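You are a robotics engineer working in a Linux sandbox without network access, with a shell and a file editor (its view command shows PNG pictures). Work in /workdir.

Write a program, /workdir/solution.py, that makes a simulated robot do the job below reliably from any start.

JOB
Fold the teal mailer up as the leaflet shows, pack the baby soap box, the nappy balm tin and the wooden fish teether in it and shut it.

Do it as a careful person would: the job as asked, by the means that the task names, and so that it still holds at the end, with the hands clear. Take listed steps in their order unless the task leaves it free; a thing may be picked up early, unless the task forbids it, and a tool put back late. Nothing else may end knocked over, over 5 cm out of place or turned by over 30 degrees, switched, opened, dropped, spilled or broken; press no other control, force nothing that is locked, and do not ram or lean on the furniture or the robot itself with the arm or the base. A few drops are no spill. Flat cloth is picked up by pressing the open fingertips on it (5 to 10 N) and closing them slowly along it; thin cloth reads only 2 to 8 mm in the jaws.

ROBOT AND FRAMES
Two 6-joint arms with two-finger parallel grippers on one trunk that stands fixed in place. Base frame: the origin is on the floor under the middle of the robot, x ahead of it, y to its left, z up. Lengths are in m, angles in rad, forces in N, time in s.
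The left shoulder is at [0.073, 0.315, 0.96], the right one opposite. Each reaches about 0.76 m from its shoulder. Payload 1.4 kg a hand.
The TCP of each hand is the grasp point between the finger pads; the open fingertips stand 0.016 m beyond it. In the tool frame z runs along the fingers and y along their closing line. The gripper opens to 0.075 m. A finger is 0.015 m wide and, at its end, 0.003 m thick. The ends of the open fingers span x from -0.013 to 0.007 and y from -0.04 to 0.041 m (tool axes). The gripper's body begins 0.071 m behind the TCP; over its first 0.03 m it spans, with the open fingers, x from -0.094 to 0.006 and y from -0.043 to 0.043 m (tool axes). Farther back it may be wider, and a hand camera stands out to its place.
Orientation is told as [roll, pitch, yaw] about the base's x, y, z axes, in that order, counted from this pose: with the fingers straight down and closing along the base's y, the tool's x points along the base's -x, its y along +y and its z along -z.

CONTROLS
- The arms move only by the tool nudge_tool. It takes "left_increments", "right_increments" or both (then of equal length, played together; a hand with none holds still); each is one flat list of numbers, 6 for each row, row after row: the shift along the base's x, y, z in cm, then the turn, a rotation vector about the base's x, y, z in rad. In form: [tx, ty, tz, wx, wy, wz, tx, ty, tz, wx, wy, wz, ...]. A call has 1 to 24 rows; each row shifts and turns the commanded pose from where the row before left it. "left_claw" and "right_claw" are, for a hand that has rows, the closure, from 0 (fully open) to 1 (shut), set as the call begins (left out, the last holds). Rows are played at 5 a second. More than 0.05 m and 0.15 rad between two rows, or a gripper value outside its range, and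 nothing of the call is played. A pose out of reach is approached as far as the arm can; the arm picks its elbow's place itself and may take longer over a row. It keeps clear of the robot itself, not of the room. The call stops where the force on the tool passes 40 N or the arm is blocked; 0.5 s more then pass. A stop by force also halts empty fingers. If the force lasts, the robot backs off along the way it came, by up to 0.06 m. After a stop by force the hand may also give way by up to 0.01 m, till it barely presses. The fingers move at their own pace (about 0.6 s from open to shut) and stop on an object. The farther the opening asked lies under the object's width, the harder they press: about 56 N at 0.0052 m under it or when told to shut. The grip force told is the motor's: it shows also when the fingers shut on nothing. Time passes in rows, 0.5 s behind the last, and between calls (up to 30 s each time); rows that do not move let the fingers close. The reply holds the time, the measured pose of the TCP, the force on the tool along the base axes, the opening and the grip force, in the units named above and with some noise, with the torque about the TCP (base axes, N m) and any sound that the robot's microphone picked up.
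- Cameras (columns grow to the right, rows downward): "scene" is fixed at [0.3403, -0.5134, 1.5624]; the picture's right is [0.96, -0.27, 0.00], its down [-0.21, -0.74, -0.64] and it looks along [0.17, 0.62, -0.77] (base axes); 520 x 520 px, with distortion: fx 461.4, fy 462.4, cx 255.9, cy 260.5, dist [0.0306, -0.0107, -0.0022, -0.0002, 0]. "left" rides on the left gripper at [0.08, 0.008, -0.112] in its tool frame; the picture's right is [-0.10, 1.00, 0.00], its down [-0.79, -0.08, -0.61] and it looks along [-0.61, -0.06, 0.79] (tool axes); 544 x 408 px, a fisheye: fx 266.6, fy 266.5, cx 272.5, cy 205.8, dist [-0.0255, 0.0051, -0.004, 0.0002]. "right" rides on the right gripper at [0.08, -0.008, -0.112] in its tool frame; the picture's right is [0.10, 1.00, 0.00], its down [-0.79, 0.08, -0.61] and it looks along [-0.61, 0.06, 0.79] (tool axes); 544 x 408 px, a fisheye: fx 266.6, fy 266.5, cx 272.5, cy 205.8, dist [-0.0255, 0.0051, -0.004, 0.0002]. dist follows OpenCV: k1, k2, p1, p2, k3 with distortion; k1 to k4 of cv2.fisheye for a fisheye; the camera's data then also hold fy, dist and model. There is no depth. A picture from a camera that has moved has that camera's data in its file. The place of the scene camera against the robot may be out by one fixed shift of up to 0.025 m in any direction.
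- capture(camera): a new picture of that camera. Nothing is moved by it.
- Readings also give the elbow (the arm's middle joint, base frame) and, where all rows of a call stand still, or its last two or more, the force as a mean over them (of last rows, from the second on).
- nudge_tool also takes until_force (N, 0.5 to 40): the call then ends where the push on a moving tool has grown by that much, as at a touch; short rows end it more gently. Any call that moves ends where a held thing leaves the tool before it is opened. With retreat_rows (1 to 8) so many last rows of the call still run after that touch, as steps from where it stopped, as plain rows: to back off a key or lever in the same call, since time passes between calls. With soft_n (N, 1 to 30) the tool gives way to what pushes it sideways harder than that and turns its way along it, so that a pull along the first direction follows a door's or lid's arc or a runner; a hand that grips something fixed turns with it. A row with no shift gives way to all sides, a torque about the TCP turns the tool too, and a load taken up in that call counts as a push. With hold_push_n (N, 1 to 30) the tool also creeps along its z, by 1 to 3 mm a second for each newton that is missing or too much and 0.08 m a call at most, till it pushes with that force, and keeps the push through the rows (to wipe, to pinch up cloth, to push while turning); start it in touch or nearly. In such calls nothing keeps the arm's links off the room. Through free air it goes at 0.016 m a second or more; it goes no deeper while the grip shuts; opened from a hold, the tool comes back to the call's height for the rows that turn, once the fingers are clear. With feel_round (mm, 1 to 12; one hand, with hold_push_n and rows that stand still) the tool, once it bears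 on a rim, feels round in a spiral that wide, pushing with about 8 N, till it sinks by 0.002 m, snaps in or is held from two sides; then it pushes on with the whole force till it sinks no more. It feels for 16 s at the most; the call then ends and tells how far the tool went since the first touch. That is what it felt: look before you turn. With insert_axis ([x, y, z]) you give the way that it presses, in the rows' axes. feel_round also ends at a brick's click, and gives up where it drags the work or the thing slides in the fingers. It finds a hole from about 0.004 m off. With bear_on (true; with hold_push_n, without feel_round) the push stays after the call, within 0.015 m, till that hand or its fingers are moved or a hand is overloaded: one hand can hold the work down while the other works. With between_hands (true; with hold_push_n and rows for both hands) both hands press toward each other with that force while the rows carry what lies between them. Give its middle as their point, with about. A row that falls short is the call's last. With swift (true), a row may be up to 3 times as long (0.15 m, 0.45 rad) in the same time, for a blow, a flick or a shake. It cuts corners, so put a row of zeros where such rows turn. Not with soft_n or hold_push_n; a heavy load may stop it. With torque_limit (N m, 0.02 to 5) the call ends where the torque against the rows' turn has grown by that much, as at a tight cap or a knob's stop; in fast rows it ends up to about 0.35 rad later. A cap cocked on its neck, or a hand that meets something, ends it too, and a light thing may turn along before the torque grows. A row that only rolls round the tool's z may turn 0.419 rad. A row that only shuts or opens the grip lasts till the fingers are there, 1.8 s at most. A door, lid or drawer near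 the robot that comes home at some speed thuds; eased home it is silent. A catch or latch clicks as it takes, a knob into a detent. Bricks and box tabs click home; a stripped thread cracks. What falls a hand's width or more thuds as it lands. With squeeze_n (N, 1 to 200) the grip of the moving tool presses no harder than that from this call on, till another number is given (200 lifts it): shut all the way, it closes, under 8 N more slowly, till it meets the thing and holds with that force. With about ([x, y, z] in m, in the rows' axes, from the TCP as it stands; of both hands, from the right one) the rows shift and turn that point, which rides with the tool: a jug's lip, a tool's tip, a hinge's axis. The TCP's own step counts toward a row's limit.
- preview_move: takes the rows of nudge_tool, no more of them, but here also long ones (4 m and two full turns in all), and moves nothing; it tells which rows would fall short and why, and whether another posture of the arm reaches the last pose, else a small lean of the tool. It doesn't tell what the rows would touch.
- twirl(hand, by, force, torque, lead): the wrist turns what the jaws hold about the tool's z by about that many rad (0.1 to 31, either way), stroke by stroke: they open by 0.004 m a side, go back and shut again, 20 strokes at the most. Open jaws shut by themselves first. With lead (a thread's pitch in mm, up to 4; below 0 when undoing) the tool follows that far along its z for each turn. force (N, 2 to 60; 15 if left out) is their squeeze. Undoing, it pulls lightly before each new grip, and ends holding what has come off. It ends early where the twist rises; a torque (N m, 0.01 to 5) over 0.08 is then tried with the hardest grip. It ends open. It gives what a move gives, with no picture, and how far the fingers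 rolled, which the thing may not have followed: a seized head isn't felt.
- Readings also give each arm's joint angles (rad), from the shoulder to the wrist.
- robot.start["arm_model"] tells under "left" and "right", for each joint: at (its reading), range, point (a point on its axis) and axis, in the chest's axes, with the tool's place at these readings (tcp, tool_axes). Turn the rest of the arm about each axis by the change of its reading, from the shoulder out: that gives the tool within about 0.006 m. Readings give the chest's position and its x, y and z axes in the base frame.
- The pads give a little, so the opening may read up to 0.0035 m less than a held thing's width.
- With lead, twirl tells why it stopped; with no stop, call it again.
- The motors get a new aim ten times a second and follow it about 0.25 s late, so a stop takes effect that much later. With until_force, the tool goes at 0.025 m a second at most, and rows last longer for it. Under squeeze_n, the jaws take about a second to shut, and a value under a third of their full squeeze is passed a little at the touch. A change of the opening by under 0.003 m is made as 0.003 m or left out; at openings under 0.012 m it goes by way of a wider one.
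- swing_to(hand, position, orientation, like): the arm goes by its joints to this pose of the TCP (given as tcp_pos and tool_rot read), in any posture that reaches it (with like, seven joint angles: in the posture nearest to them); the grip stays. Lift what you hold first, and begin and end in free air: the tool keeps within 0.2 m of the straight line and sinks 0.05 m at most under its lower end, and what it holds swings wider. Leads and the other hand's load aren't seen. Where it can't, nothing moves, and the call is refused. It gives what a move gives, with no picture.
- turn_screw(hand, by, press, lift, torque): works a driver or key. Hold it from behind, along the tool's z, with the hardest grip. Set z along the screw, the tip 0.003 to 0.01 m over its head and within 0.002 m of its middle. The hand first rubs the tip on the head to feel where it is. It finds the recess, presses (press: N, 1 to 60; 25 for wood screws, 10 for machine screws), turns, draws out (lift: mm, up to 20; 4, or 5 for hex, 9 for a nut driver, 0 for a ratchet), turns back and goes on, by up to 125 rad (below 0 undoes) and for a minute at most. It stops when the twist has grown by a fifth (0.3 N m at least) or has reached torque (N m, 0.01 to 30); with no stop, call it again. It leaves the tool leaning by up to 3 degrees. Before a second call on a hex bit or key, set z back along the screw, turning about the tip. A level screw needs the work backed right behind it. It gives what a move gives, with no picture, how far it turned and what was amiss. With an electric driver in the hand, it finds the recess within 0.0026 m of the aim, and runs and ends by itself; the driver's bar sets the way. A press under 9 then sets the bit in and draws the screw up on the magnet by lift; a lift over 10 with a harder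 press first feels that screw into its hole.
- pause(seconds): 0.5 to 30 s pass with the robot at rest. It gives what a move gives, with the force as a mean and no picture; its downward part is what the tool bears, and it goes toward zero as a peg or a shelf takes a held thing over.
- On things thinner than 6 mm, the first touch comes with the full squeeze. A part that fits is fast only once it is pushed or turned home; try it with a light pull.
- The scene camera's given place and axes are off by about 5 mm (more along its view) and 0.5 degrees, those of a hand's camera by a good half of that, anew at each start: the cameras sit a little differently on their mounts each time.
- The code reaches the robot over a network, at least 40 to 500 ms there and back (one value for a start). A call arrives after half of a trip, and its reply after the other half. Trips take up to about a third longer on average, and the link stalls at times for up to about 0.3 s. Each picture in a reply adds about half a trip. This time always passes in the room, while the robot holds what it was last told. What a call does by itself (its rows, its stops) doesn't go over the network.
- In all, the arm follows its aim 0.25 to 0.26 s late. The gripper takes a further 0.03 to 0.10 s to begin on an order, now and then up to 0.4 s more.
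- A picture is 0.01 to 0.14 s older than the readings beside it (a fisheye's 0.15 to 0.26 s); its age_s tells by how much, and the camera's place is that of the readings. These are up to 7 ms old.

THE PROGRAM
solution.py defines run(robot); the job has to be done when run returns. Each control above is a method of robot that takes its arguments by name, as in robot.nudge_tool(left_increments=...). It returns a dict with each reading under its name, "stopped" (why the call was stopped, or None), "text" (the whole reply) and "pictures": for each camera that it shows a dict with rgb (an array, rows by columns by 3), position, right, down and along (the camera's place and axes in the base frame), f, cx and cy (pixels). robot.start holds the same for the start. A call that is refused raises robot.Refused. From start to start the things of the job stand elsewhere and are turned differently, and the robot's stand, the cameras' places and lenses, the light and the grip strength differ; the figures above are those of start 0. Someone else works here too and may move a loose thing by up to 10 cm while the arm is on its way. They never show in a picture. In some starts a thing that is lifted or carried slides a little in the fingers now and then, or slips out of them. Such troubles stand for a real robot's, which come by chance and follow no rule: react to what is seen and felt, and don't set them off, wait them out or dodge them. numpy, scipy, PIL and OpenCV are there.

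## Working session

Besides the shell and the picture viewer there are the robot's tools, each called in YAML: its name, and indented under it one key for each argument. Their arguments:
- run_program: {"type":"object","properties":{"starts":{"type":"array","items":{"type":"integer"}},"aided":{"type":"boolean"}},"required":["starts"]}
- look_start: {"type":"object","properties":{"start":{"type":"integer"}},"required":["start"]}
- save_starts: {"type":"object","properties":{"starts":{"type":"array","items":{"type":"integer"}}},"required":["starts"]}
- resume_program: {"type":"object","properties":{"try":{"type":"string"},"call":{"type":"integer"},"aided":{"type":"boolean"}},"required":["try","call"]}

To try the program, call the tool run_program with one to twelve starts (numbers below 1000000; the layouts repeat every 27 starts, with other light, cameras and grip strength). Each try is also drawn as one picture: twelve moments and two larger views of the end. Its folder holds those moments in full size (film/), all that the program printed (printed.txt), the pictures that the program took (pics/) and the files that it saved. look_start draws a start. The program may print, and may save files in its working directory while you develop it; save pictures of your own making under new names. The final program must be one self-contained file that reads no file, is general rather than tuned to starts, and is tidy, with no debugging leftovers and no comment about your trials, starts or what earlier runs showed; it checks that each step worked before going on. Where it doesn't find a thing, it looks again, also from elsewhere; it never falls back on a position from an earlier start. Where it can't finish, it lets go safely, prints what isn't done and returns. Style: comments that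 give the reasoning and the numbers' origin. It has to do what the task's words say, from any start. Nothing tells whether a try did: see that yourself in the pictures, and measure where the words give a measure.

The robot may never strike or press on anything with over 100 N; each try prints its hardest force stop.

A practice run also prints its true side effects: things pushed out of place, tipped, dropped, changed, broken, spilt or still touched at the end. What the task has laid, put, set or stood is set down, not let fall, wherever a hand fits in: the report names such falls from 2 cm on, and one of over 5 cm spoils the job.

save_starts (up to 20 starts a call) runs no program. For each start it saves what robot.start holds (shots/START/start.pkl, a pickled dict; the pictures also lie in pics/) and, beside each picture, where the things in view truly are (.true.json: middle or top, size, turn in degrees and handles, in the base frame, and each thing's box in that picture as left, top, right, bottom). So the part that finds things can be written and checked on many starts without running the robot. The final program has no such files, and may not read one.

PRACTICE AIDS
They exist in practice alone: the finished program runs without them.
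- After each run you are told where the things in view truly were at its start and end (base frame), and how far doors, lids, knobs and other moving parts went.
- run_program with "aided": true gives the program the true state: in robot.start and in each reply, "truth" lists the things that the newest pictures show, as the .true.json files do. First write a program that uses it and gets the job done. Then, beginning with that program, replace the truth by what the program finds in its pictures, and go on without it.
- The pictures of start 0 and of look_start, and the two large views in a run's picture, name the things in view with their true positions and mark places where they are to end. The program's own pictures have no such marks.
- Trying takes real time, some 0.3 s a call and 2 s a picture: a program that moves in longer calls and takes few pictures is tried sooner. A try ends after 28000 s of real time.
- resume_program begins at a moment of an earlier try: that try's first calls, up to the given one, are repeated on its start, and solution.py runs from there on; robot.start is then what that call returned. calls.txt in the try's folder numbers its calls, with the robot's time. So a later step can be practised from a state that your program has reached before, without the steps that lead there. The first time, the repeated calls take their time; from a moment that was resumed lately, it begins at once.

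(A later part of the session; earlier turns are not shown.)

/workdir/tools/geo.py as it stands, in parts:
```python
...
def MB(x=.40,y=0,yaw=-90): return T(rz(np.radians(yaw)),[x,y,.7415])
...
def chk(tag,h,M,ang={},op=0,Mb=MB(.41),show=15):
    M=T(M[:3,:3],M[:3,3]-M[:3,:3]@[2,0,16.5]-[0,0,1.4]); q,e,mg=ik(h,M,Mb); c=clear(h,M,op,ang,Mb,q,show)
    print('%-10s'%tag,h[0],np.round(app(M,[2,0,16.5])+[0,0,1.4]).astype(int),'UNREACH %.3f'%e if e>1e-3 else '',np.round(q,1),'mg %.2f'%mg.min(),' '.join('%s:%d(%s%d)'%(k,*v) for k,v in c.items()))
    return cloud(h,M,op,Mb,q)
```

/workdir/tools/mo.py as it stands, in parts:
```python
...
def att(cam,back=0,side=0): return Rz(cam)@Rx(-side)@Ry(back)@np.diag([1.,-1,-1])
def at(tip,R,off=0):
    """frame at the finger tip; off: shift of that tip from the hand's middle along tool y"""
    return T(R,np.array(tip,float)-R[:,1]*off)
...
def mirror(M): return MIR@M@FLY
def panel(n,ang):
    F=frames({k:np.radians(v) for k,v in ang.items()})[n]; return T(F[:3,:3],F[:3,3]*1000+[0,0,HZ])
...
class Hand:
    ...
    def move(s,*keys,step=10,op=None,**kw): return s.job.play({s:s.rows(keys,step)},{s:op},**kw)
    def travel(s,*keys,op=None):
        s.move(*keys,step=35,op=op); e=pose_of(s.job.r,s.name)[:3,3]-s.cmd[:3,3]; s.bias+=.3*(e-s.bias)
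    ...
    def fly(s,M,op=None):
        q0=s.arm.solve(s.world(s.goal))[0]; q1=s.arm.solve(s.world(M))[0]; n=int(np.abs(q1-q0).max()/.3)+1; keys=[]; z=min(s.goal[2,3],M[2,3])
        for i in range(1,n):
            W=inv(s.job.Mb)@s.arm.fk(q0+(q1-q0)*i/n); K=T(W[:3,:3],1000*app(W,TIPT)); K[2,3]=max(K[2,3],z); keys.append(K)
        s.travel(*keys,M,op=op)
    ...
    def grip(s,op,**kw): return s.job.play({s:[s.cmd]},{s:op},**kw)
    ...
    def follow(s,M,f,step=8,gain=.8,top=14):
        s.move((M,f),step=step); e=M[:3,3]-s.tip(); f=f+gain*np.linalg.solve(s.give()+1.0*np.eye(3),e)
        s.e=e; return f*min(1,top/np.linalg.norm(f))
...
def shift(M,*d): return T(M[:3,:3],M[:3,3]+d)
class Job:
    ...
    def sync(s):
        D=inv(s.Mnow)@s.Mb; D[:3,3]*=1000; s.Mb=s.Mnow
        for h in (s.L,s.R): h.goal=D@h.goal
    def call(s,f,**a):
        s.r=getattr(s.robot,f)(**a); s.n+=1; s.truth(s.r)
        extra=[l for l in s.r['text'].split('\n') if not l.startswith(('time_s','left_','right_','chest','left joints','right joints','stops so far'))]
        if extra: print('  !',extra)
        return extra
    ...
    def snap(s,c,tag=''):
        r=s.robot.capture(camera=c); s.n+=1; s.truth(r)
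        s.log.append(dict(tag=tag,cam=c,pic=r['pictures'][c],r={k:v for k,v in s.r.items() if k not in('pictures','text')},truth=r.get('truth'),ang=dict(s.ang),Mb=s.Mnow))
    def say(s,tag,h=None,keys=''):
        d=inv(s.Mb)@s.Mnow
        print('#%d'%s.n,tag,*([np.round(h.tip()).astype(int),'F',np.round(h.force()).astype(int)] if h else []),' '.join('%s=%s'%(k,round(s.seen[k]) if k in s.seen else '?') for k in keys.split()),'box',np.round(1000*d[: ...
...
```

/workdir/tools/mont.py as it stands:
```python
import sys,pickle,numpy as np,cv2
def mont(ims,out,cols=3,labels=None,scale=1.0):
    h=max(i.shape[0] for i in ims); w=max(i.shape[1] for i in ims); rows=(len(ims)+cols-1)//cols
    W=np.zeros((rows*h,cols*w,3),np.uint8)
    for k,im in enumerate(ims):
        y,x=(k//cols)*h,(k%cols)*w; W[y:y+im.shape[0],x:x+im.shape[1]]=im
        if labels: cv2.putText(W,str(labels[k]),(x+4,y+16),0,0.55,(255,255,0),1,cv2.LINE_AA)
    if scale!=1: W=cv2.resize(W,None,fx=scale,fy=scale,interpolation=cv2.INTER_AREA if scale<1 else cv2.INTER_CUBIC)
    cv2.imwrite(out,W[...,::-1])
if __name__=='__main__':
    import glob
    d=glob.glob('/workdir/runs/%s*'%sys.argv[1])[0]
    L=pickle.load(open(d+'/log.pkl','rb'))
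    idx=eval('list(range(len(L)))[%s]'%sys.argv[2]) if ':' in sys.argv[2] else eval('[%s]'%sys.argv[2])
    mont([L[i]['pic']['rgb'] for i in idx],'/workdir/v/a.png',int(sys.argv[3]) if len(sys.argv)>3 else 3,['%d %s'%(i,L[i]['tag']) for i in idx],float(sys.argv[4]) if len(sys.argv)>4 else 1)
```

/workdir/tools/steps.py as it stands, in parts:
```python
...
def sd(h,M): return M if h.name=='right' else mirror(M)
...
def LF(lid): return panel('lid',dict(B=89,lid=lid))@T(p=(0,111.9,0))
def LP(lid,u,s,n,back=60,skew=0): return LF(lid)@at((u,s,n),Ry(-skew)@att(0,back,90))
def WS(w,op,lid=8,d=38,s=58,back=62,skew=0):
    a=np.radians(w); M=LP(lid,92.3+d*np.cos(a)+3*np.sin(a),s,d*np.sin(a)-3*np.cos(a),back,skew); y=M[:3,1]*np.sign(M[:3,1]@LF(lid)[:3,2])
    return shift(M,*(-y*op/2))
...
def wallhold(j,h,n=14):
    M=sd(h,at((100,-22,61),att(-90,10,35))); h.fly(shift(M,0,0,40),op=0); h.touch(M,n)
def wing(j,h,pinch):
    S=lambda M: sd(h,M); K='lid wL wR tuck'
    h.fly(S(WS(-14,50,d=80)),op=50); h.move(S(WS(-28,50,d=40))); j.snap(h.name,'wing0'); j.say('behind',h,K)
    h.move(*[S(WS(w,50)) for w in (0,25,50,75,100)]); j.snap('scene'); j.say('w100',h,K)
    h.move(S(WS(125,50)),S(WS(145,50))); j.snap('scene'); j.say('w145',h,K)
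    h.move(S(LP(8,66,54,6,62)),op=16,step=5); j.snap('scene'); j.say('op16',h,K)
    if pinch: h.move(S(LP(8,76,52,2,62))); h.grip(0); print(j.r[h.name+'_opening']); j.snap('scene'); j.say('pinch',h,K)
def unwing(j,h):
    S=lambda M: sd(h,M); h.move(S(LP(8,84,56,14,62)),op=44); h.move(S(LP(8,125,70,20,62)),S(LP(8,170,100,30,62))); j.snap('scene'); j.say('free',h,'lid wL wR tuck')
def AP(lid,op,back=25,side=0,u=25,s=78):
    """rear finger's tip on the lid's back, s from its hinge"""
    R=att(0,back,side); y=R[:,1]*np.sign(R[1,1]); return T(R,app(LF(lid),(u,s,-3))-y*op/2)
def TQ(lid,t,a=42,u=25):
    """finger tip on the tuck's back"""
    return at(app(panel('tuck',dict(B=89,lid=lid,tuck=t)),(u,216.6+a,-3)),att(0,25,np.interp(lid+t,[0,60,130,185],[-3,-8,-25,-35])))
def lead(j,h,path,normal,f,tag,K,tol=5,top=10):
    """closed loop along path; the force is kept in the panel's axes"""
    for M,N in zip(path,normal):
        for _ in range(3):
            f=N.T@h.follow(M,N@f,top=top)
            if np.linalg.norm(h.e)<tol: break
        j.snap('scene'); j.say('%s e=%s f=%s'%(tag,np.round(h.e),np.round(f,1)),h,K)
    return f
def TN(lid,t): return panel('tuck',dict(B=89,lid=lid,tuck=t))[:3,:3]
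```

View /workdir/v/a.png

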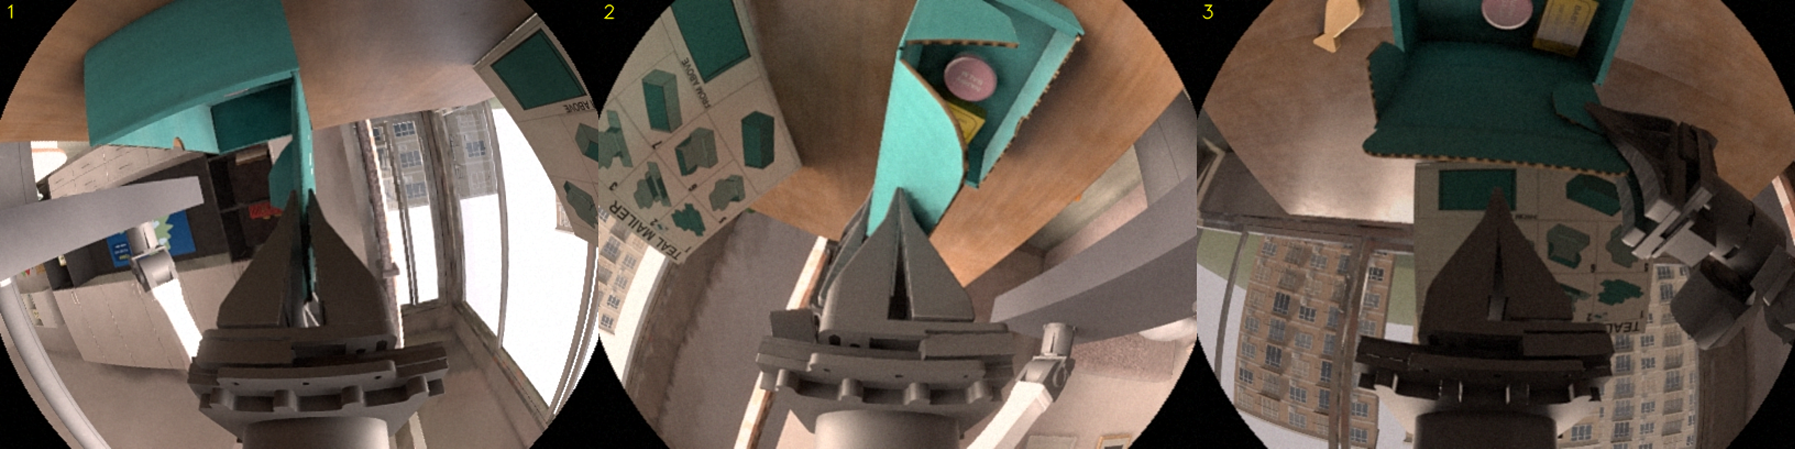

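```bash
cd /workdir; cat > solution.py <<'E'
import sys; sys.path.insert(0,'/workdir/tools')
from steps import *
@guarded
def run(j,L,R):
    j.snap('scene'); j.sync(); K='lid wL wR tuck'
    def see(tag,h=R): j.snap('scene'); j.say(tag,h,K)
    L.grip(14); L.move(mirror(LP(8,78,50,2,74))); L.grip(0); see('repinch',L); j.sync()
    R.travel(shift(R.goal,0,0,70),op=0); R.fly(shift(TQ(8,-30),0,0,30)); R.move(TQ(8,-30,44))
    ts=(0,20,45,70,95,120,145)
    lead(j,R,[TQ(8,t,44) for t in ts],[TN(8,t) for t in ts],np.array([0,0,2.]),'t',K)
    R.move(TQ(8,110),TQ(8,70),shift(TQ(8,50),0,-10,25)); see('off'); R.travel(at((120,-30,220),att(0,25,0)))
    unwing(j,L); j.sync(); A=att(180,10,50)
    L.fly(at((-60,-40,135),A),op=0); L.move(at((-60,20,115),A)); see('in',L)
    for u in (-110,): L.move(at((u,20,115),A)); see('hook',L)
    L.move(at((-75,15,115),A),at((-70,-40,130),A)); see('out',L)
    wallhold(j,L); see('hold'); j.sync()
E
```

```text
(no output)
```

resume_program:
  try: "073_start9"
  call: 386
  aided: true

```text
start 9: the program ran to its end; ended at 588 s after 57 calls; force stops 0; side effects: gift mailer left roll is still touched; wooden fish teether was let fall 4 cm into its place; picture: runs/079_start9/film.png
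truly, at the start (base frame, m): teal mailer middle [0.333, 0.003, 0.741], turned -91.0 degrees; baby soap box middle [0.469, 0.451, 0.749], turned 64.0 degrees; teal mailer inside top [0.337, 0.003, 0.743], turned -91.0 degrees; nappy balm tin middle [0.491, 0.267, 0.749], turned -99.0 degrees; wooden fish teether middle [0.286, -0.413, 0.749], turned 152.0 degrees; teal mailer right outer wall middle [0.33, -0.13, 0.741], turned to -0.0 degrees (shut 90.0, open 0.0); teal mailer right wall top middle [0.329, -0.162, 0.741], turned to 0.0 degrees (shut 90.0, open 0.0); teal mailer right front ear middle [0.249, -0.119, 0.741], turned to -0.0 degrees (shut 90.0, open 0.0); teal mailer right back ear middle [0.412, -0.123, 0.741], turned to 0.0 degrees (shut 90.0, open 0.0); teal mailer right inner wall middle [0.329, -0.194, 0.741], turned to 0.0 degrees (shut 90.0, open 0.0); teal mailer front wall middle [0.25, 0.005, 0.741], turned to 0.0 degrees (shut 90.0, open 0.0); teal mailer back wall middle [0.416, 0.001, 0.741], turned to -0.0 degrees (shut 90.0, open 0.0); teal mailer left wall top middle [0.337, 0.167, 0.741], turned to 0.0 degrees (shut 90.0, open 0.0); teal mailer left outer wall middle [0.336, 0.135, 0.741], turned to -0.0 degrees (shut 90.0, open 0.0); teal mailer left front ear middle [0.254, 0.128, 0.741], turned to -0.0 degrees (shut 90.0, open 0.0); teal mailer left inner wall middle [0.338, 0.199, 0.741], turned to 0.0 degrees (shut 90.0, open 0.0)
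truly, at the end (base frame, m): teal mailer middle [0.4, -0.016, 0.741], turned -87.0 degrees; baby soap box middle [0.402, 0.043, 0.752], turned -1.0 degrees; teal mailer inside top [0.404, -0.015, 0.743], turned -87.0 degrees; nappy balm tin middle [0.396, -0.017, 0.752], turned -5.0 degrees; wooden fish teether middle [0.4, -0.217, 0.749], turned 140.0 degrees; teal mailer left wall top middle [0.394, 0.084, 0.8], turned to 89.1 degrees (shut 90.0, open 0.0); teal mailer left inner wall middle [0.394, 0.081, 0.771], turned to 91.4 degrees (shut 90.0, open 0.0); teal mailer left outer wall middle [0.394, 0.087, 0.771], turned to 90.0 degrees (shut 90.0, open 0.0); teal mailer left lid wing middle [0.428, 0.08, 0.853], turned to 83.9 degrees (shut 90.0, open 0.0); teal mailer front wall middle [0.346, -0.019, 0.77], turned to 89.6 degrees (shut 90.0, open 0.0); teal mailer back wall middle [0.453, -0.013, 0.771], turned to 90.5 degrees (shut 90.0, open 0.0); teal mailer lid middle [0.454, -0.013, 0.852], turned to -1.7 degrees (shut 90.0, open 0.0); teal mailer right lid wing middle [0.439, -0.109, 0.853], turned to 82.1 degrees (shut 90.0, open 0.0); teal mailer tuck flap middle [0.445, -0.013, 0.928], turned to 24.7 degrees (shut 90.0, open 0.0); teal mailer right wall top middle [0.405, -0.116, 0.799], turned to 92.4 degrees (shut 90.0, open 0.0); teal mailer right inner wall middle [0.405, -0.112, 0.771], turned to 86.8 degrees (shut 90.0, open 0.0)
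truly, parts that move: teal mailer right outer wall turns from 90 (shut) to 0 (open) degrees: -0 at the start, -0 to 89.5 on the way, 89.5 at the end; teal mailer right wall top turns from 90 (shut) to 0 (open) degrees: 0 at the start, 0 to 92.5 on the way, 92.4 at the end; teal mailer right front ear turns from 90 (shut) to 0 (open) degrees: -0 at the start, -0 to -0 on the way, -0 at the end; teal mailer right back ear turns from 90 (shut) to 0 (open) degrees: 0 at the start, 0 to 0 on the way, 0 at the end; teal mailer right inner wall turns from 90 (shut) to 0 (open) degrees: 0 at the start, 0 to 86.8 on the way, 86.8 at the end; teal mailer front wall turns from 90 (shut) to 0 (open) degrees: 0 at the start, 0 to 89.6 on the way, 89.6 at the end; teal mailer back wall turns from 90 (shut) to 0 (open) degrees: -0 at the start, -0 to 91.3 on the way, 90.5 at the end; teal mailer left wall top turns from 90 (shut) to 0 (open) degrees: 0 at the start, 0 to 89.1 on the way, 89.1 at the end
state 519.1_0.4453_0.0602_0.8696_0.4131_-0.2138_0.9065.pkl 0.0007 519.4
#5 repinch [-77  47 111] F [0 1 2] lid=4 wL=172 wR=82 tuck=1 box [-3  5] 4
#10 t e=[0. 2. 1.] f=[0.2 0.4 1.7] [ 25  38 206] F [0 5 1] lid=5 wL=172 wR=82 tuck=3 box [ 0 -1] -1
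#13 t e=[-0. -1. -0.] f=[0.1 0.8 2.6] [ 25  26 204] F [0 5 1] lid=5 wL=172 wR=82 tuck=8 box [-1 -5] -3
#17 t e=[ 1. -8. -4.] f=[-0.1  1.1  7.3] [ 24  17 197] F [1 4 5] lid=7 wL=172 wR=82 tuck=15 box [-1 -6] -4
#21 t e=[  2. -14.  -7.] f=[-0.1  4.7  8.9] [ 23  14 183] F [-1  9  9] lid=10 wL=172 wR=82 tuck=19 box [-3 -9] -6
#25 t e=[  2. -20. -13.] f=[-0.9  6.8  7.3] [ 23  19 170] F [ 2  7 13] lid=10 wL=172 wR=82 tuck=28 box [-3 -9] -6
#29 t e=[  5. -22. -19.] f=[-0.7  8.6  5.1] [ 20  28 158] F [ 3  2 17] lid=10 wL=172 wR=82 tuck=39 box [-3 -9] -6
#33 t e=[  5. -21. -24.] f=[-1.   9.3  3.5] [ 20  40 150] F [ 2 -2 21] lid=9 wL=172 wR=82 tuck=49 box [-3 -9] -6
#35 off [ 26   0 215] F [ 1 -2 -1] lid=4 wL=172 wR=82 tuck=25 box [ -1 -14] -3
#39 free [-171   13  153] F [ 1  0 -1] lid=0 wL=104 wR=82 tuck=25 box [  0 -13] -3
#42 in [-62  19 115] F [-2 -2  0] lid=0 wL=104 wR=82 tuck=25 box [0 0] 0
#44 hook [-110   21  114] F [ 3  0 -1] lid=-1 wL=66 wR=82 tuck=25 box [-8  1] 0
#46 out [-70 -39 129] F [ 0  1 -2] lid=-2 wL=84 wR=82 tuck=25 box [-8  1] 0
  touch [-95.6 -20.3  53.6] [-94.4 -19.1  53.7] [-1.  2. 12.]
#57 hold [121  -9 220] F [0 0 0] lid=-2 wL=84 wR=82 tuck=25 box [-8  1] 0
calls 57 {'F': 90, 'B': 90, 'lid': -2, 'tuck': 25, 'eFR': 90, 'eBR': 90, 'oR': 90, 'tR': 92, 'iR': 87, 'wR': 82, 'eFL': 90, 'eBL': 90, 'oL': 90, 'tL': 89, 'iL': 91, 'wL': 84}
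```

```bash
cd /workdir; cat >> tools/steps.py <<'E'
def TP(lid,t,u=15,a=12,back=25): return panel('tuck',dict(B=89,lid=lid,tuck=t))@at((u,216.6+a,0),att(0,back,90))
E
cd tools; python3 - <<'E'
from geo import *
from steps import TP,TQ,sd,LP,WS
A=dict(F=90,B=89,oR=90,tR=90,iR=90,oL=90,tL=90,iL=90,eFR=90,eFL=90,eBR=90,eBL=90,wL=82,wR=82)
for back in (25,40):
  for lid,t in ((-28,30),(-28,40),(0,0),(0,8),(8,0),(-10,40),(-25,80),(-35,110),(-35,125),(-35,140),(-45,145)):
    chk('%d %d %d'%(back,lid,t),'right',TP(lid,t,back=back),{**A,'lid':lid,'tuck':t},3,MB(.40),show=12)
E
```

```text
25 -28 30  r [ 15 106 163]  [ 0.5  1.   0.5  1.3  1.2 -1. ] mg 0.19 lid:9(f+13) tuck:0(f+19)
25 -28 40  r [ 15 103 163]  [ 0.5  0.7  1.1  0.9  1.3 -1. ] mg 0.61 lid:9(f-13) tuck:0(f-13)
25 0 0     r [ 15  57 176]  [ 0.6  0.8  0.9  1.2  1.2 -1. ] mg 0.34 lid:9(f-13) tuck:0(f-111)
25 0 8     r [ 15  55 176]  [ 0.6  0.6  1.2  1.   1.3 -1. ] mg 0.58 lid:9(f-13) tuck:0(f-13)
25 8 0     r [ 15  41 175]  [ 0.6  0.6  1.3  0.9  1.3 -0.9] mg 0.62 lid:9(f+13) tuck:0(f-13)
25 -10 40  r [ 15  69 173]  [ 0.7  0.4  1.7  0.4  1.5 -1. ] mg 1.06 lid:9(f+13) tuck:0(f-13)
25 -25 80  r [ 15  91 160]  [ 0.7  0.4  2.1 -0.3  1.7 -1.2] mg 0.90 lid:9(f+13) tuck:0(f-116)
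25 -35 110 r [ 15 105 147]  [ 0.8  0.6  2.3 -1.   1.9 -1.4] mg 0.50 lid:7(f+15) tuck:0(f+111)
25 -35 125 r [ 15 105 144]  [ 0.8  0.9  2.3 -1.5  1.9 -1.6] mg 0.01 lid:5(f+15) tuck:0(f+13)
25 -35 140 r [ 15 105 141] UNREACH 0.139 [ 0.8  1.1  2.2 -1.5  1.9 -1.7] mg 0.00 F:-30(arm191) lid:3(f+15) tuck:0(f+13) eFR:11(arm191) tR:8(arm191) iR:8(arm191)
25 -45 145 r [ 15 118 130] UNREACH 0.085 [ 0.7  1.1  2.1 -1.5  1.9 -1.7] mg 0.00 F:-16(arm169) lid:2(f+15) tuck:0(f-13)
40 -28 30  r [ 15 106 163]  [ 0.4  0.8  1.   1.   1.  -1. ] mg 0.56 lid:9(f+13) tuck:0(f+154)
40 -28 40  r [ 15 103 163]  [ 0.5  0.6  1.4  0.7  1.  -1. ] mg 0.87 lid:9(f+13) tuck:0(f-17)
40 0 0     r [ 15  57 176]  [ 0.5  0.6  1.3  0.9  1.  -1. ] mg 0.64 lid:9(f-13) tuck:0(f-150)
40 0 8     r [ 15  55 176]  [ 0.5  0.5  1.5  0.7  1.  -1. ] mg 0.85 lid:9(f-13) tuck:0(f-116)
40 8 0     r [ 15  41 175]  [ 0.5  0.4  1.6  0.7  1.  -1. ] mg 0.89 lid:9(f+13) tuck:0(f-116)
40 -10 40  r [ 15  69 173]  [ 0.6  0.3  1.9  0.2  1.2 -1.1] mg 1.00 lid:9(f-13) tuck:0(f-13)
40 -25 80  r [ 15  91 160]  [ 0.6  0.3  2.2 -0.5  1.4 -1.2] mg 0.82 lid:9(f-13) tuck:0(f-17)
40 -35 110 r [ 15 105 147]  [ 0.6  0.6  2.3 -1.2  1.5 -1.4] mg 0.38 lid:7(f+15) tuck:0(f+116)
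40 -35 125 r [ 15 105 144] UNREACH 0.019 [ 0.6  0.8  2.3 -1.5  1.5 -1.6] mg 0.00 lid:5(f+15) tuck:0(f+13)
40 -35 140 r [ 15 105 141] UNREACH 0.160 [ 0.6  1.1  2.3 -1.5  1.5 -1.7] mg 0.00 F:-30(arm203) lid:2(f+15) tuck:0(f+111) eFR:-28(arm203) oR:-27(arm203) tR:-27(arm203) iR:-28(arm203) wR:10(body113)
40 -45 145 r [ 15 118 130] UNREACH 0.103 [ 0.6  1.1  2.2 -1.5  1.5 -1.7] mg 0.00 F:-14(arm176) lid:2(f+15) tuck:0(f-17) eFR:-14(arm176) oR:-13(arm176) tR:-18(arm176) iR:-18(arm176) wR:8(body113)
```

```bash
cd /workdir; cat >> tools/steps.py <<'E'
def toppinch(j,h,K='lid wL wR tuck'):
    S=lambda M: sd(h,M); j.snap('scene'); j.sync(); lid=j.ang['lid']; t=j.ang['tuck']; tt=max(t,10-lid)
    mid=app(panel('tuck',dict(B=89,lid=lid,tuck=t)),(25,216.6+30,0)); G=TP(lid,tt,25,12,30); G=shift(G,0,mid[1]-app(TP(lid,tt,25,30,30),(0,0,0))[1],0)
    h.fly(S(G@T(p=(0,0,-65))),op=64); h.move(S(G),step=15); j.snap(h.name,'fork'); j.say('fork',h,K)
    h.move(S(TP(lid,tt,25,12,30)),op=20); h.grip(0); print(j.r[h.name+'_opening']); j.snap('scene'); j.say('pinch',h,K)
    f=h.follow(S(TP(8,0,25,12,30)),np.zeros(3)); f=h.follow(h.goal,f); j.snap('scene'); j.say('up',h,K); return f
def letgo(j,h):
    h.grip(30); h.back(70)
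E
cat > solution.py <<'E'
import sys; sys.path.insert(0,'/workdir/tools')
from steps import *
@guarded
def run(j,L,R):
    j.snap('scene'); j.sync(); K='lid wL wR tuck'
    def see(tag,h=R): j.snap('scene'); j.say(tag,h,K)
    wallhold(j,R); toppinch(j,L); R.move(shift(R.goal,20,0,30)); see('free'); j.sync()
    wing(j,R,False); unwing(j,R); letgo(j,L); L.travel(at((-200,-20,190),att(180,50,0)))
    toppinch(j,R); j.sync(); wing(j,L,False); unwing(j,L); j.sync(); wallhold(j,L)
    for lid,t in ((-10,30),(-30,70),(-42,105),(-52,132)): R.move(TP(lid,t,25,12,30)); see('crank')
    R.move(TP(-30,100,25,12,30),TP(0,70,25,12,30)); see('back'); letgo(j,R); see('free')
E
```

```text
(no output)
```

resume_program:
  try: "072_start9"
  call: 339
  aided: true

```text
start 9: the program ran to its end; ended at 562 s after 78 calls; force stops 0; side effects: gift mailer left roll is still touched; wooden fish teether was let fall 4 cm into its place; picture: runs/080_start9/film.png
truly, at the start (base frame, m): teal mailer middle [0.333, 0.003, 0.741], turned -91.0 degrees; baby soap box middle [0.469, 0.451, 0.749], turned 64.0 degrees; teal mailer inside top [0.337, 0.003, 0.743], turned -91.0 degrees; nappy balm tin middle [0.491, 0.267, 0.749], turned -99.0 degrees; wooden fish teether middle [0.286, -0.413, 0.749], turned 152.0 degrees; teal mailer right outer wall middle [0.33, -0.13, 0.741], turned to -0.0 degrees (shut 90.0, open 0.0); teal mailer right wall top middle [0.329, -0.162, 0.741], turned to 0.0 degrees (shut 90.0, open 0.0); teal mailer right front ear middle [0.249, -0.119, 0.741], turned to -0.0 degrees (shut 90.0, open 0.0); teal mailer right back ear middle [0.412, -0.123, 0.741], turned to 0.0 degrees (shut 90.0, open 0.0); teal mailer right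 inner wall middle [0.329, -0.194, 0.741], turned to 0.0 degrees (shut 90.0, open 0.0); teal mailer front wall middle [0.25, 0.005, 0.741], turned to 0.0 degrees (shut 90.0, open 0.0); teal mailer back wall middle [0.416, 0.001, 0.741], turned to -0.0 degrees (shut 90.0, open 0.0); teal mailer left wall top middle [0.337, 0.167, 0.741], turned to 0.0 degrees (shut 90.0, open 0.0); teal mailer left outer wall middle [0.336, 0.135, 0.741], turned to -0.0 degrees (shut 90.0, open 0.0); teal mailer left front ear middle [0.254, 0.128, 0.741], turned to -0.0 degrees (shut 90.0, open 0.0); teal mailer left inner wall middle [0.338, 0.199, 0.741], turned to 0.0 degrees (shut 90.0, open 0.0)
truly, at the end (base frame, m): teal mailer middle [0.376, -0.017, 0.741], turned -87.0 degrees; baby soap box middle [0.382, 0.043, 0.752], turned -3.0 degrees; teal mailer inside top [0.38, -0.016, 0.743], turned -87.0 degrees; nappy balm tin middle [0.376, -0.015, 0.752], turned -6.0 degrees; wooden fish teether middle [0.4, -0.217, 0.749], turned 140.0 degrees; teal mailer left wall top middle [0.371, 0.083, 0.8], turned to 86.1 degrees (shut 90.0, open 0.0); teal mailer left outer wall middle [0.371, 0.086, 0.771], turned to 90.2 degrees (shut 90.0, open 0.0); teal mailer left inner wall middle [0.371, 0.079, 0.771], turned to 93.2 degrees (shut 90.0, open 0.0); teal mailer left lid wing middle [0.413, 0.078, 0.855], turned to 89.1 degrees (shut 90.0, open 0.0); teal mailer tuck flap middle [0.425, -0.014, 0.916], turned to 67.0 degrees (shut 90.0, open 0.0); teal mailer right lid wing middle [0.422, -0.108, 0.855], turned to 84.9 degrees (shut 90.0, open 0.0); teal mailer front wall middle [0.322, -0.019, 0.77], turned to 89.6 degrees (shut 90.0, open 0.0); teal mailer lid middle [0.438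, -0.013, 0.851], turned to -10.0 degrees (shut 90.0, open 0.0); teal mailer back wall middle [0.43, -0.014, 0.771], turned to 90.5 degrees (shut 90.0, open 0.0); teal mailer right wall top middle [0.381, -0.117, 0.799], turned to 92.5 degrees (shut 90.0, open 0.0); teal mailer right inner wall middle [0.381, -0.113, 0.771], turned to 86.8 degrees (shut 90.0, open 0.0)
truly, parts that move: teal mailer right outer wall turns from 90 (shut) to 0 (open) degrees: -0 at the start, -0 to 90.5 on the way, 89.5 at the end; teal mailer right wall top turns from 90 (shut) to 0 (open) degrees: 0 at the start, 0 to 92.6 on the way, 92.5 at the end; teal mailer right front ear turns from 90 (shut) to 0 (open) degrees: -0 at the start, -0 to -0 on the way, -0 at the end; teal mailer right back ear turns from 90 (shut) to 0 (open) degrees: 0 at the start, 0 to 0 on the way, 0 at the end; teal mailer right inner wall turns from 90 (shut) to 0 (open) degrees: 0 at the start, 0 to 86.8 on the way, 86.8 at the end; teal mailer front wall turns from 90 (shut) to 0 (open) degrees: 0 at the start, 0 to 89.6 on the way, 89.6 at the end; teal mailer back wall turns from 90 (shut) to 0 (open) degrees: -0 at the start, -0 to 91.3 on the way, 90.5 at the end; teal mailer left wall top turns from 90 (shut) to 0 (open) degrees: 0 at the start, 0 to 86.3 on the way, 86.1 at the end
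state 458.6_0.3460_0.2126_0.9269_0.3424_-0.2468_0.9275.pkl 0.0024 459.4
  touch [ 97.2 -20.2  60.2] [ 97.8 -19.2  59.9] [ 1.  2. 12.]
#13 fork [-26 123 165] F [-1 -1  0] lid=-28 wL=1 wR=6 tuck=0 box [0 0] 0
0.0032
#16 pinch [-24 106 167] F [0 3 5] lid=-29 wL=1 wR=6 tuck=36 box [0 1] 0
#19 up [-24  52 181] F [-1  4  4] lid=-2 wL=1 wR=-12 tuck=11 box [0 1] 0
#21 free [120 -19  89] F [-1  0 -2] lid=-2 wL=1 wR=2 tuck=11 box [0 0] 0
#24 behind [126  94 122] F [0 2 0] lid=-2 wL=1 wR=2 tuck=10 box [0 0] 0
#26 w100 [ 91  35 112] F [ 2  3 -1] lid=-1 wL=1 wR=96 tuck=10 box [1 0] 0
#28 w145 [ 64  45 116] F [ 1 -4 -1] lid=-1 wL=1 wR=136 tuck=10 box [1 0] 0
#30 op16 [ 64  47 116] F [-1  4  1] lid=1 wL=1 wR=162 tuck=7 box [ 1 -1] 1
#33 free [169  13 154] F [1 2 0] lid=1 wL=1 wR=85 tuck=6 box [ 1 -1] 1
#40 fork [ 26  73 176] F [1 0 1] lid=-9 wL=1 wR=85 tuck=14 box [0 0] 0
0.0021
#43 pinch [ 26  71 174] F [ 1 -2  0] lid=-11 wL=1 wR=85 tuck=19 box [0 3] 0
#46 up [ 24  44 176] F [-1  5  0] lid=-6 wL=1 wR=85 tuck=13 box [ -1 -16] 0
#49 behind [-126   94  122] F [-1  1  0] lid=-6 wL=1 wR=85 tuck=13 box [ 0 -1] 0
#51 w100 [-91  36 113] F [-3  1  1] lid=-8 wL=97 wR=85 tuck=13 box [ 1 -9] 1
#53 w145 [-65  45 115] F [-2 -3  0] lid=-8 wL=135 wR=85 tuck=14 box [ 1 -9] 1
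#55 op16 [-64  51 117] F [2 5 2] lid=-5 wL=171 wR=85 tuck=11 box [ 2 -8] 1
#58 free [-170   14  153] F [ 1 -1 -2] lid=-7 wL=89 wR=85 tuck=12 box [ 1 -9] 1
  touch [-97.5 -21.8  62.4] [-98.1 -20.6  62.5] [-2.  1. 15.]
#67 crank [ 25  70 175] F [0 2 5] lid=-11 wL=89 wR=85 tuck=29 box [1 0] 0
#69 crank [ 27 100 159] F [0 0 3] lid=-27 wL=89 wR=85 tuck=68 box [1 0] 0
#71 crank [ 26 116 144] F [ 2 -2  4] lid=-38 wL=89 wR=85 tuck=103 box [0 0] 0
#73 crank [ 24 126 132] F [ 3 -5  4] lid=-44 wL=89 wR=85 tuck=128 box [0 2] 1
#75 back [ 25  48 170] F [0 3 0] lid=-4 wL=89 wR=85 tuck=73 box [0 1] 1
#78 free [ 59 -11 190] F [-1  2 -2] lid=-10 wL=89 wR=85 tuck=67 box [0 1] 0
calls 78 {'F': 90, 'B': 90, 'lid': -10, 'tuck': 67, 'eFR': 90, 'eBR': 90, 'oR': 90, 'tR': 92, 'iR': 87, 'wR': 85, 'eFL': 90, 'eBL': 90, 'oL': 90, 'tL': 86, 'iL': 93, 'wL': 89}
```

```bash
cd /workdir; tail -1 runs/080_start9/calls.txt; cat > solution.py <<'E'
import sys; sys.path.insert(0,'/workdir/tools')
from steps import *
@guarded
def run(j,L,R):
    j.snap('scene'); j.sync(); K='lid wL wR tuck'
    def see(tag,h=R): j.snap('scene'); j.say(tag,h,K)
    lid,t=j.ang['lid'],j.ang['tuck']; a=36
    R.travel(shift(R.goal,0,0,35),op=0); R.fly(shift(TQ(lid,t,a),0,0,25)); R.move(TQ(lid,t,a)); see('on')
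    P=[(5,72),(20,78),(35,90),(46,105),(54,118),(60,120),(66,118)]
    lead(j,R,[TQ(l,t,a) for l,t in P],[TN(l,t) for l,t in P],np.array([0,0,2.5]),'c',K,top=7); j.snap('right'); j.snap('left')
    R.move(shift(R.goal,0,-25,10)); see('off'); j.snap('right')
    A=att(0,25,0); R.travel(at((25,-50,140),A),at((25,-10,125),A))
    for l in (75,85,90): R.move(at(app(LF(l),(25,80,-1.4)),A),step=6); see('down')
    R.move((R.goal,(0,0,-10))); see('press'); R.move(shift(R.goal,0,0,60)); see('off'); L.move(shift(L.goal,-30,0,50)); j.call('pause',seconds=5); see('end'); j.snap('right')
E
```

```text
417 562.0 s capture
```

resume_program:
  try: "080_start9"
  call: 417
  aided: true

```text
start 9: the program ran to its end; ended at 605 s after 39 calls; force stops 0; side effects: gift mailer flap is still touched; wooden fish teether was let fall 4 cm into its place; picture: runs/081_start9/film.png
truly, at the start (base frame, m): teal mailer middle [0.333, 0.003, 0.741], turned -91.0 degrees; baby soap box middle [0.469, 0.451, 0.749], turned 64.0 degrees; teal mailer inside top [0.337, 0.003, 0.743], turned -91.0 degrees; nappy balm tin middle [0.491, 0.267, 0.749], turned -99.0 degrees; wooden fish teether middle [0.286, -0.413, 0.749], turned 152.0 degrees; teal mailer right outer wall middle [0.33, -0.13, 0.741], turned to -0.0 degrees (shut 90.0, open 0.0); teal mailer right wall top middle [0.329, -0.162, 0.741], turned to 0.0 degrees (shut 90.0, open 0.0); teal mailer right front ear middle [0.249, -0.119, 0.741], turned to -0.0 degrees (shut 90.0, open 0.0); teal mailer right back ear middle [0.412, -0.123, 0.741], turned to 0.0 degrees (shut 90.0, open 0.0); teal mailer right inner wall middle [0.329, -0.194, 0.741], turned to 0.0 degrees (shut 90.0, open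 0.0); teal mailer front wall middle [0.25, 0.005, 0.741], turned to 0.0 degrees (shut 90.0, open 0.0); teal mailer back wall middle [0.416, 0.001, 0.741], turned to -0.0 degrees (shut 90.0, open 0.0); teal mailer left wall top middle [0.337, 0.167, 0.741], turned to 0.0 degrees (shut 90.0, open 0.0); teal mailer left outer wall middle [0.336, 0.135, 0.741], turned to -0.0 degrees (shut 90.0, open 0.0); teal mailer left front ear middle [0.254, 0.128, 0.741], turned to -0.0 degrees (shut 90.0, open 0.0); teal mailer left inner wall middle [0.338, 0.199, 0.741], turned to 0.0 degrees (shut 90.0, open 0.0)
truly, at the end (base frame, m): teal mailer middle [0.373, -0.01, 0.741], turned -86.0 degrees; baby soap box middle [0.378, 0.05, 0.752], turned -2.0 degrees; teal mailer inside top [0.377, -0.01, 0.743], turned -86.0 degrees; nappy balm tin middle [0.373, -0.009, 0.752], turned -5.0 degrees; wooden fish teether middle [0.4, -0.217, 0.749], turned 140.0 degrees; teal mailer left lid wing middle [0.397, 0.084, 0.851], turned to 89.1 degrees (shut 90.0, open 0.0); teal mailer tuck flap middle [0.396, -0.008, 0.91], turned to 72.1 degrees (shut 90.0, open 0.0); teal mailer left wall top middle [0.366, 0.09, 0.8], turned to 86.1 degrees (shut 90.0, open 0.0); teal mailer right lid wing middle [0.41, -0.101, 0.851], turned to 85.0 degrees (shut 90.0, open 0.0); teal mailer lid middle [0.425, -0.006, 0.852], turned to 4.5 degrees (shut 90.0, open 0.0); teal mailer left outer wall middle [0.366, 0.093, 0.771], turned to 89.5 degrees (shut 90.0, open 0.0); teal mailer left inner wall middle [0.367, 0.086, 0.771], turned to 93.1 degrees (shut 90.0, open 0.0); teal mailer right wall top middle [0.38, -0.11, 0.799], turned to 92.4 degrees (shut 90.0, open 0.0); teal mailer left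 front ear middle [0.336, 0.088, 0.769], turned to 89.5 degrees (shut 90.0, open 0.0); teal mailer left back ear middle [0.397, 0.092, 0.769], turned to 89.5 degrees (shut 90.0, open 0.0); teal mailer front wall middle [0.319, -0.014, 0.77], turned to 89.6 degrees (shut 90.0, open 0.0)
truly, parts that move: teal mailer right outer wall turns from 90 (shut) to 0 (open) degrees: -0 at the start, -0 to 90.5 on the way, 89.5 at the end; teal mailer right wall top turns from 90 (shut) to 0 (open) degrees: 0 at the start, 0 to 92.6 on the way, 92.4 at the end; teal mailer right front ear turns from 90 (shut) to 0 (open) degrees: -0 at the start, -0 to 89.5 on the way, 89.5 at the end; teal mailer right back ear turns from 90 (shut) to 0 (open) degrees: 0 at the start, 0 to 0 on the way, 0 at the end; teal mailer right inner wall turns from 90 (shut) to 0 (open) degrees: 0 at the start, 0 to 86.9 on the way, 86.9 at the end; teal mailer front wall turns from 90 (shut) to 0 (open) degrees: 0 at the start, 0 to 89.6 on the way, 89.6 at the end; teal mailer back wall turns from 90 (shut) to 0 (open) degrees: -0 at the start, -0 to 91.3 on the way, 91.2 at the end; teal mailer left wall top turns from 90 (shut) to 0 (open) degrees: 0 at the start, 0 to 86.3 on the way, 86.1 at the end
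state 561.8_0.3443_0.0879_0.8184_0.3470_-0.0820_0.9436.pkl 0.0004 562.0
#5 on [ 25  46 186] F [0 1 1] lid=-10 wL=89 wR=85 tuck=67 box [0 0] 0
#7 c e=[-0.  3.  4.] f=[0.3 0.3 1.3] [ 25  11 172] F [-2  2  2] lid=5 wL=89 wR=85 tuck=75 box [0 0] 0
#9 c e=[ 0. -2.  0.] f=[0.4 0.6 0.8] [ 25 -14 157] F [-1  3  3] lid=19 wL=89 wR=85 tuck=81 box [0 0] 0
#11 c e=[-0. -0.  0.] f=[0.4 0.6 0.6] [ 25 -35 128] F [0 0 2] lid=34 wL=89 wR=85 tuck=95 box [0 0] 0
#13 c e=[ 1.  0. -0.] f=[0.4 0.7 0.7] [ 24 -40 104] F [ 0 -1  5] lid=38 wL=89 wR=87 tuck=110 box [0 0] 0
#15 c e=[-3. -0.  1.] f=[0.1 0.4 0.3] [ 28 -37  86] F [0 0 2] lid=10 wL=89 wR=85 tuck=67 box [0 0] 0
#17 c e=[-1. -0.  1.] f=[-0.   0.2  0.2] [ 26 -38  77] F [1 1 2] lid=10 wL=89 wR=85 tuck=67 box [0 0] 0
#19 c e=[-1. -1.  1.] f=[ 0.  -0.4 -0.3] [ 26 -40  67] F [ 1 -1  2] lid=10 wL=89 wR=85 tuck=67 box [0 0] 0
#23 off [ 25 -65  76] F [-1  1  0] lid=? wL=89 wR=85 tuck=67 box [0 0] 1
#27 down [ 25 -23  84] F [0 0 3] lid=9 wL=89 wR=85 tuck=115 box [0 0] 0
#29 down [ 26 -26  70] F [ 1 -1  4] lid=16 wL=89 wR=85 tuck=124 box [0 0] 0
#31 down [ 24 -23  67] F [ 1 -2  9] lid=15 wL=89 wR=85 tuck=129 box [0 0] 0
#33 press [ 31 -33  56] F [-1 -3  5] lid=? wL=89 wR=85 tuck=130 box [0 0] 1
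#35 off [ 25 -24 119] F [ 0  0 -1] lid=5 wL=89 wR=85 tuck=72 box [0 0] 0
#38 end [ 26 -25 120] F [0 0 0] lid=4 wL=89 wR=85 tuck=72 box [-7 -3] 1
calls 39 {'F': 90, 'B': 91, 'lid': 4, 'tuck': 72, 'eFR': 90, 'eBR': 90, 'oR': 90, 'tR': 92, 'iR': 87, 'wR': 85, 'eFL': 90, 'eBL': 90, 'oL': 90, 'tL': 86, 'iL': 93, 'wL': 89}
```

```bash
cd /workdir; cat >> tools/steps.py <<'E'
def CL(lid,t,a,b,u=25):
    """both tips astride the corner: a down the tuck, b down the lid"""
    p=app(LF(lid),(u,104.7-b,-2)); q=app(panel('tuck',dict(B=89,lid=lid,tuck=t)),(u,216.6+a,-2)); d=p-q
    return at((p+q)/2,att(0,25,-np.degrees(np.arctan2(d[2],d[1])))),np.linalg.norm(d)
E
cat > solution.py <<'E'
import sys; sys.path.insert(0,'/workdir/tools')
from steps import *
@guarded
def run(j,L,R):
    j.snap('scene'); j.sync(); K='lid wL wR tuck'
    def see(tag,h=R): j.snap('scene'); j.say(tag,h,K)
    lid,t=j.ang['lid'],j.ang['tuck']
    R.travel(shift(R.goal,0,0,35),op=75); G=shift(AP(lid,75,side=-5),0,8,0); R.fly(shift(G,30,0,65)); R.move(G); see('on')
    for l in (15,30,42): R.move((AP(l,75,side=-3),(0,-1.5,-1))); see('l%d'%l)
    for l,t,a,b in ((44,75,44,28),(46,90,40,28),(49,105,37,29),(52,120,35,30),(58,120,35,30),(63,119,34,30),(67,118,32,30)):
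        M,op=CL(l,t,a,b); R.move((M,(0,-1,-1.5)),op=op,step=6); see('%d %d op%d'%(l,t,op))
    j.snap('right'); j.snap('left')
    R.move(AP(69,50,side=-15,s=75),op=50,step=6); see('open'); R.move(AP(72,70,side=0,s=75),op=70,step=6); see('open')
    for l in (80,90): R.move(AP(l,70,s=78),step=6); see('down')
    R.move((R.goal,(0,0,-10))); see('press'); R.move(shift(R.goal,0,0,60)); see('off'); L.move(shift(L.goal,-10,0,60)); j.call('pause',seconds=5); see('end'); j.snap('right')
E
```

```text
(no output)
```

resume_program:
  try: "080_start9"
  call: 417
  aided: true

```text
start 9: the program ran to its end; ended at 611 s after 44 calls; force stops 0; side effects: gift mailer lid is still touched; gift mailer flap is still touched; picture: runs/082_start9/film.png
truly, at the start (base frame, m): teal mailer middle [0.333, 0.003, 0.741], turned -91.0 degrees; baby soap box middle [0.469, 0.451, 0.749], turned 64.0 degrees; teal mailer inside top [0.337, 0.003, 0.743], turned -91.0 degrees; nappy balm tin middle [0.491, 0.267, 0.749], turned -99.0 degrees; wooden fish teether middle [0.286, -0.413, 0.749], turned 152.0 degrees; teal mailer right outer wall middle [0.33, -0.13, 0.741], turned to -0.0 degrees (shut 90.0, open 0.0); teal mailer right wall top middle [0.329, -0.162, 0.741], turned to 0.0 degrees (shut 90.0, open 0.0); teal mailer right front ear middle [0.249, -0.119, 0.741], turned to -0.0 degrees (shut 90.0, open 0.0); teal mailer right back ear middle [0.412, -0.123, 0.741], turned to 0.0 degrees (shut 90.0, open 0.0); teal mailer right inner wall middle [0.329, -0.194, 0.741], turned to 0.0 degrees (shut 90.0, open 0.0); teal mailer front wall middle [0.25, 0.005, 0.741], turned to 0.0 degrees (shut 90.0, open 0.0); teal mailer back wall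 middle [0.416, 0.001, 0.741], turned to -0.0 degrees (shut 90.0, open 0.0); teal mailer left wall top middle [0.337, 0.167, 0.741], turned to 0.0 degrees (shut 90.0, open 0.0); teal mailer left outer wall middle [0.336, 0.135, 0.741], turned to -0.0 degrees (shut 90.0, open 0.0); teal mailer left front ear middle [0.254, 0.128, 0.741], turned to -0.0 degrees (shut 90.0, open 0.0); teal mailer left inner wall middle [0.338, 0.199, 0.741], turned to 0.0 degrees (shut 90.0, open 0.0)
truly, at the end (base frame, m): teal mailer middle [0.315, -0.013, 0.741], turned -111.0 degrees; baby soap box middle [0.346, 0.039, 0.752], turned -28.0 degrees; teal mailer inside top [0.319, -0.014, 0.743], turned -111.0 degrees; nappy balm tin middle [0.315, -0.011, 0.752], turned -32.0 degrees; wooden fish teether middle [0.4, -0.217, 0.749], turned 140.0 degrees; teal mailer left lid wing middle [0.373, 0.064, 0.85], turned to 89.0 degrees (shut 90.0, open 0.0); teal mailer lid middle [0.359, -0.03, 0.852], turned to 6.0 degrees (shut 90.0, open 0.0); teal mailer tuck flap middle [0.332, -0.019, 0.915], turned to 55.9 degrees (shut 90.0, open 0.0); teal mailer right lid wing middle [0.305, -0.109, 0.85], turned to 84.9 degrees (shut 90.0, open 0.0); teal mailer left wall top middle [0.352, 0.081, 0.8], turned to 86.1 degrees (shut 90.0, open 0.0); teal mailer right wall top middle [0.279, -0.106, 0.799], turned to 92.3 degrees (shut 90.0, open 0.0); teal mailer left outer wall middle [0.353, 0.084, 0.771], turned to 89.5 degrees (shut 90.0, open 0.0); teal mailer left inner wall middle [0.351, 0.077, 0.771], turned to 93.2 degrees (shut 90.0, open 0.0); teal mailer back wall middle [0.365, -0.032, 0.771], turned to 90.8 degrees (shut 90.0, open 0.0); teal mailer right inner wall middle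 [0.28, -0.102, 0.771], turned to 87.0 degrees (shut 90.0, open 0.0); teal mailer right outer wall middle [0.278, -0.109, 0.771], turned to 89.5 degrees (shut 90.0, open 0.0)
truly, parts that move: teal mailer right outer wall turns from 90 (shut) to 0 (open) degrees: -0 at the start, -0 to 89.5 on the way, 89.5 at the end; teal mailer right wall top turns from 90 (shut) to 0 (open) degrees: 0 at the start, 0 to 92.5 on the way, 92.3 at the end; teal mailer right front ear turns from 90 (shut) to 0 (open) degrees: -0 at the start, -0 to 89.5 on the way, 89.5 at the end; teal mailer right back ear turns from 90 (shut) to 0 (open) degrees: 0 at the start, 0 to 0 on the way, 0 at the end; teal mailer right inner wall turns from 90 (shut) to 0 (open) degrees: 0 at the start, 0 to 87 on the way, 87 at the end; teal mailer front wall turns from 90 (shut) to 0 (open) degrees: 0 at the start, 0 to 89.6 on the way, 89.6 at the end; teal mailer back wall turns from 90 (shut) to 0 (open) degrees: -0 at the start, -0 to 91.3 on the way, 90.8 at the end; teal mailer left wall top turns from 90 (shut) to 0 (open) degrees: 0 at the start, 0 to 86.1 on the way, 86.1 at the end
state 561.8_0.3443_0.0879_0.8184_0.3470_-0.0820_0.9436.pkl 0.0004 562.0
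#5 on [ 24  43 133] F [ 2 -1  1] lid=-10 wL=89 wR=85 tuck=67 box [0 0] 0
#7 l15 [ 27   1 131] F [1 0 0] lid=7 wL=89 wR=85 tuck=67 box [ 1 -3] -2
#9 l30 [ 26 -16 126] F [0 4 3] lid=22 wL=89 wR=85 tuck=67 box [ 1 -3] -2
#11 l42 [ 25 -27 118] F [-1  4  3] lid=32 wL=89 wR=85 tuck=67 box [ 1 -3] -2
#13 44 75 op60 [ 26 -10 122] F [ 3 -1 10] lid=20 wL=89 wR=85 tuck=87 box [ 2 -5] -2
#15 46 90 op51 [ 25  -1 119] F [2 4 8] lid=16 wL=89 wR=85 tuck=104 box [ 1 -7] -3
#17 49 105 op43 [ 25  -4 115] F [2 2 7] lid=20 wL=89 wR=85 tuck=110 box [ 2 -9] -4
#19 52 120 op36 [ 26  -7 108] F [ 5 -3 10] lid=27 wL=89 wR=85 tuck=113 box [ 1 -9] -4
#21 58 120 op36 [ 25 -11 102] F [ 3 -2  9] lid=33 wL=89 wR=85 tuck=114 box [ 1 -8] -4
#23 63 119 op36 [ 25 -12  99] F [ 6 -5 13] lid=37 wL=89 wR=86 tuck=116 box [ 1 -8] -4
#25 67 118 op35 [ 24 -12  96] F [ 2 -4 10] lid=38 wL=89 wR=87 tuck=118 box [ 1 -8] -4
#29 open [ 25  -5 101] F [ 5 -1  9] lid=24 wL=89 wR=85 tuck=79 box [ 1 -8] -3
#31 open [ 23 -16  98] F [ 4  1 11] lid=27 wL=89 wR=85 tuck=69 box [ 1 -8] -3
#33 down [ 21 -14  92] F [ 5  2 12] lid=27 wL=89 wR=85 tuck=78 box [ 1 -8] -3
#35 down [17 -8 82] F [ 5  2 16] lid=28 wL=89 wR=85 tuck=90 box [ 1 -8] -3
#37 press [ 19 -11  79] F [ 4  0 20] lid=28 wL=89 wR=85 tuck=90 box [ 1 -8] -3
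  ! ['stopped in row 5 (right hand): the held thing left the tool; the commanded pose is now the measured one']
#40 off [ 27 -52 121] F [ 0  2 -3] lid=10 wL=89 wR=85 tuck=57 box [  5 -54] -22
#43 end [ 24 -57 122] F [ 0  1 -2] lid=6 wL=89 wR=85 tuck=56 box [ -7 -60] -24
calls 44 {'F': 90, 'B': 91, 'lid': 6, 'tuck': 56, 'eFR': 90, 'eBR': 90, 'oR': 90, 'tR': 92, 'iR': 87, 'wR': 85, 'eFL': 90, 'eBL': 90, 'oL': 90, 'tL': 86, 'iL': 93, 'wL': 89}
```

```bash
cd /workdir; python3 tools/mont.py 082 "12,13" 2 1.5
```

```text
(no output)
```

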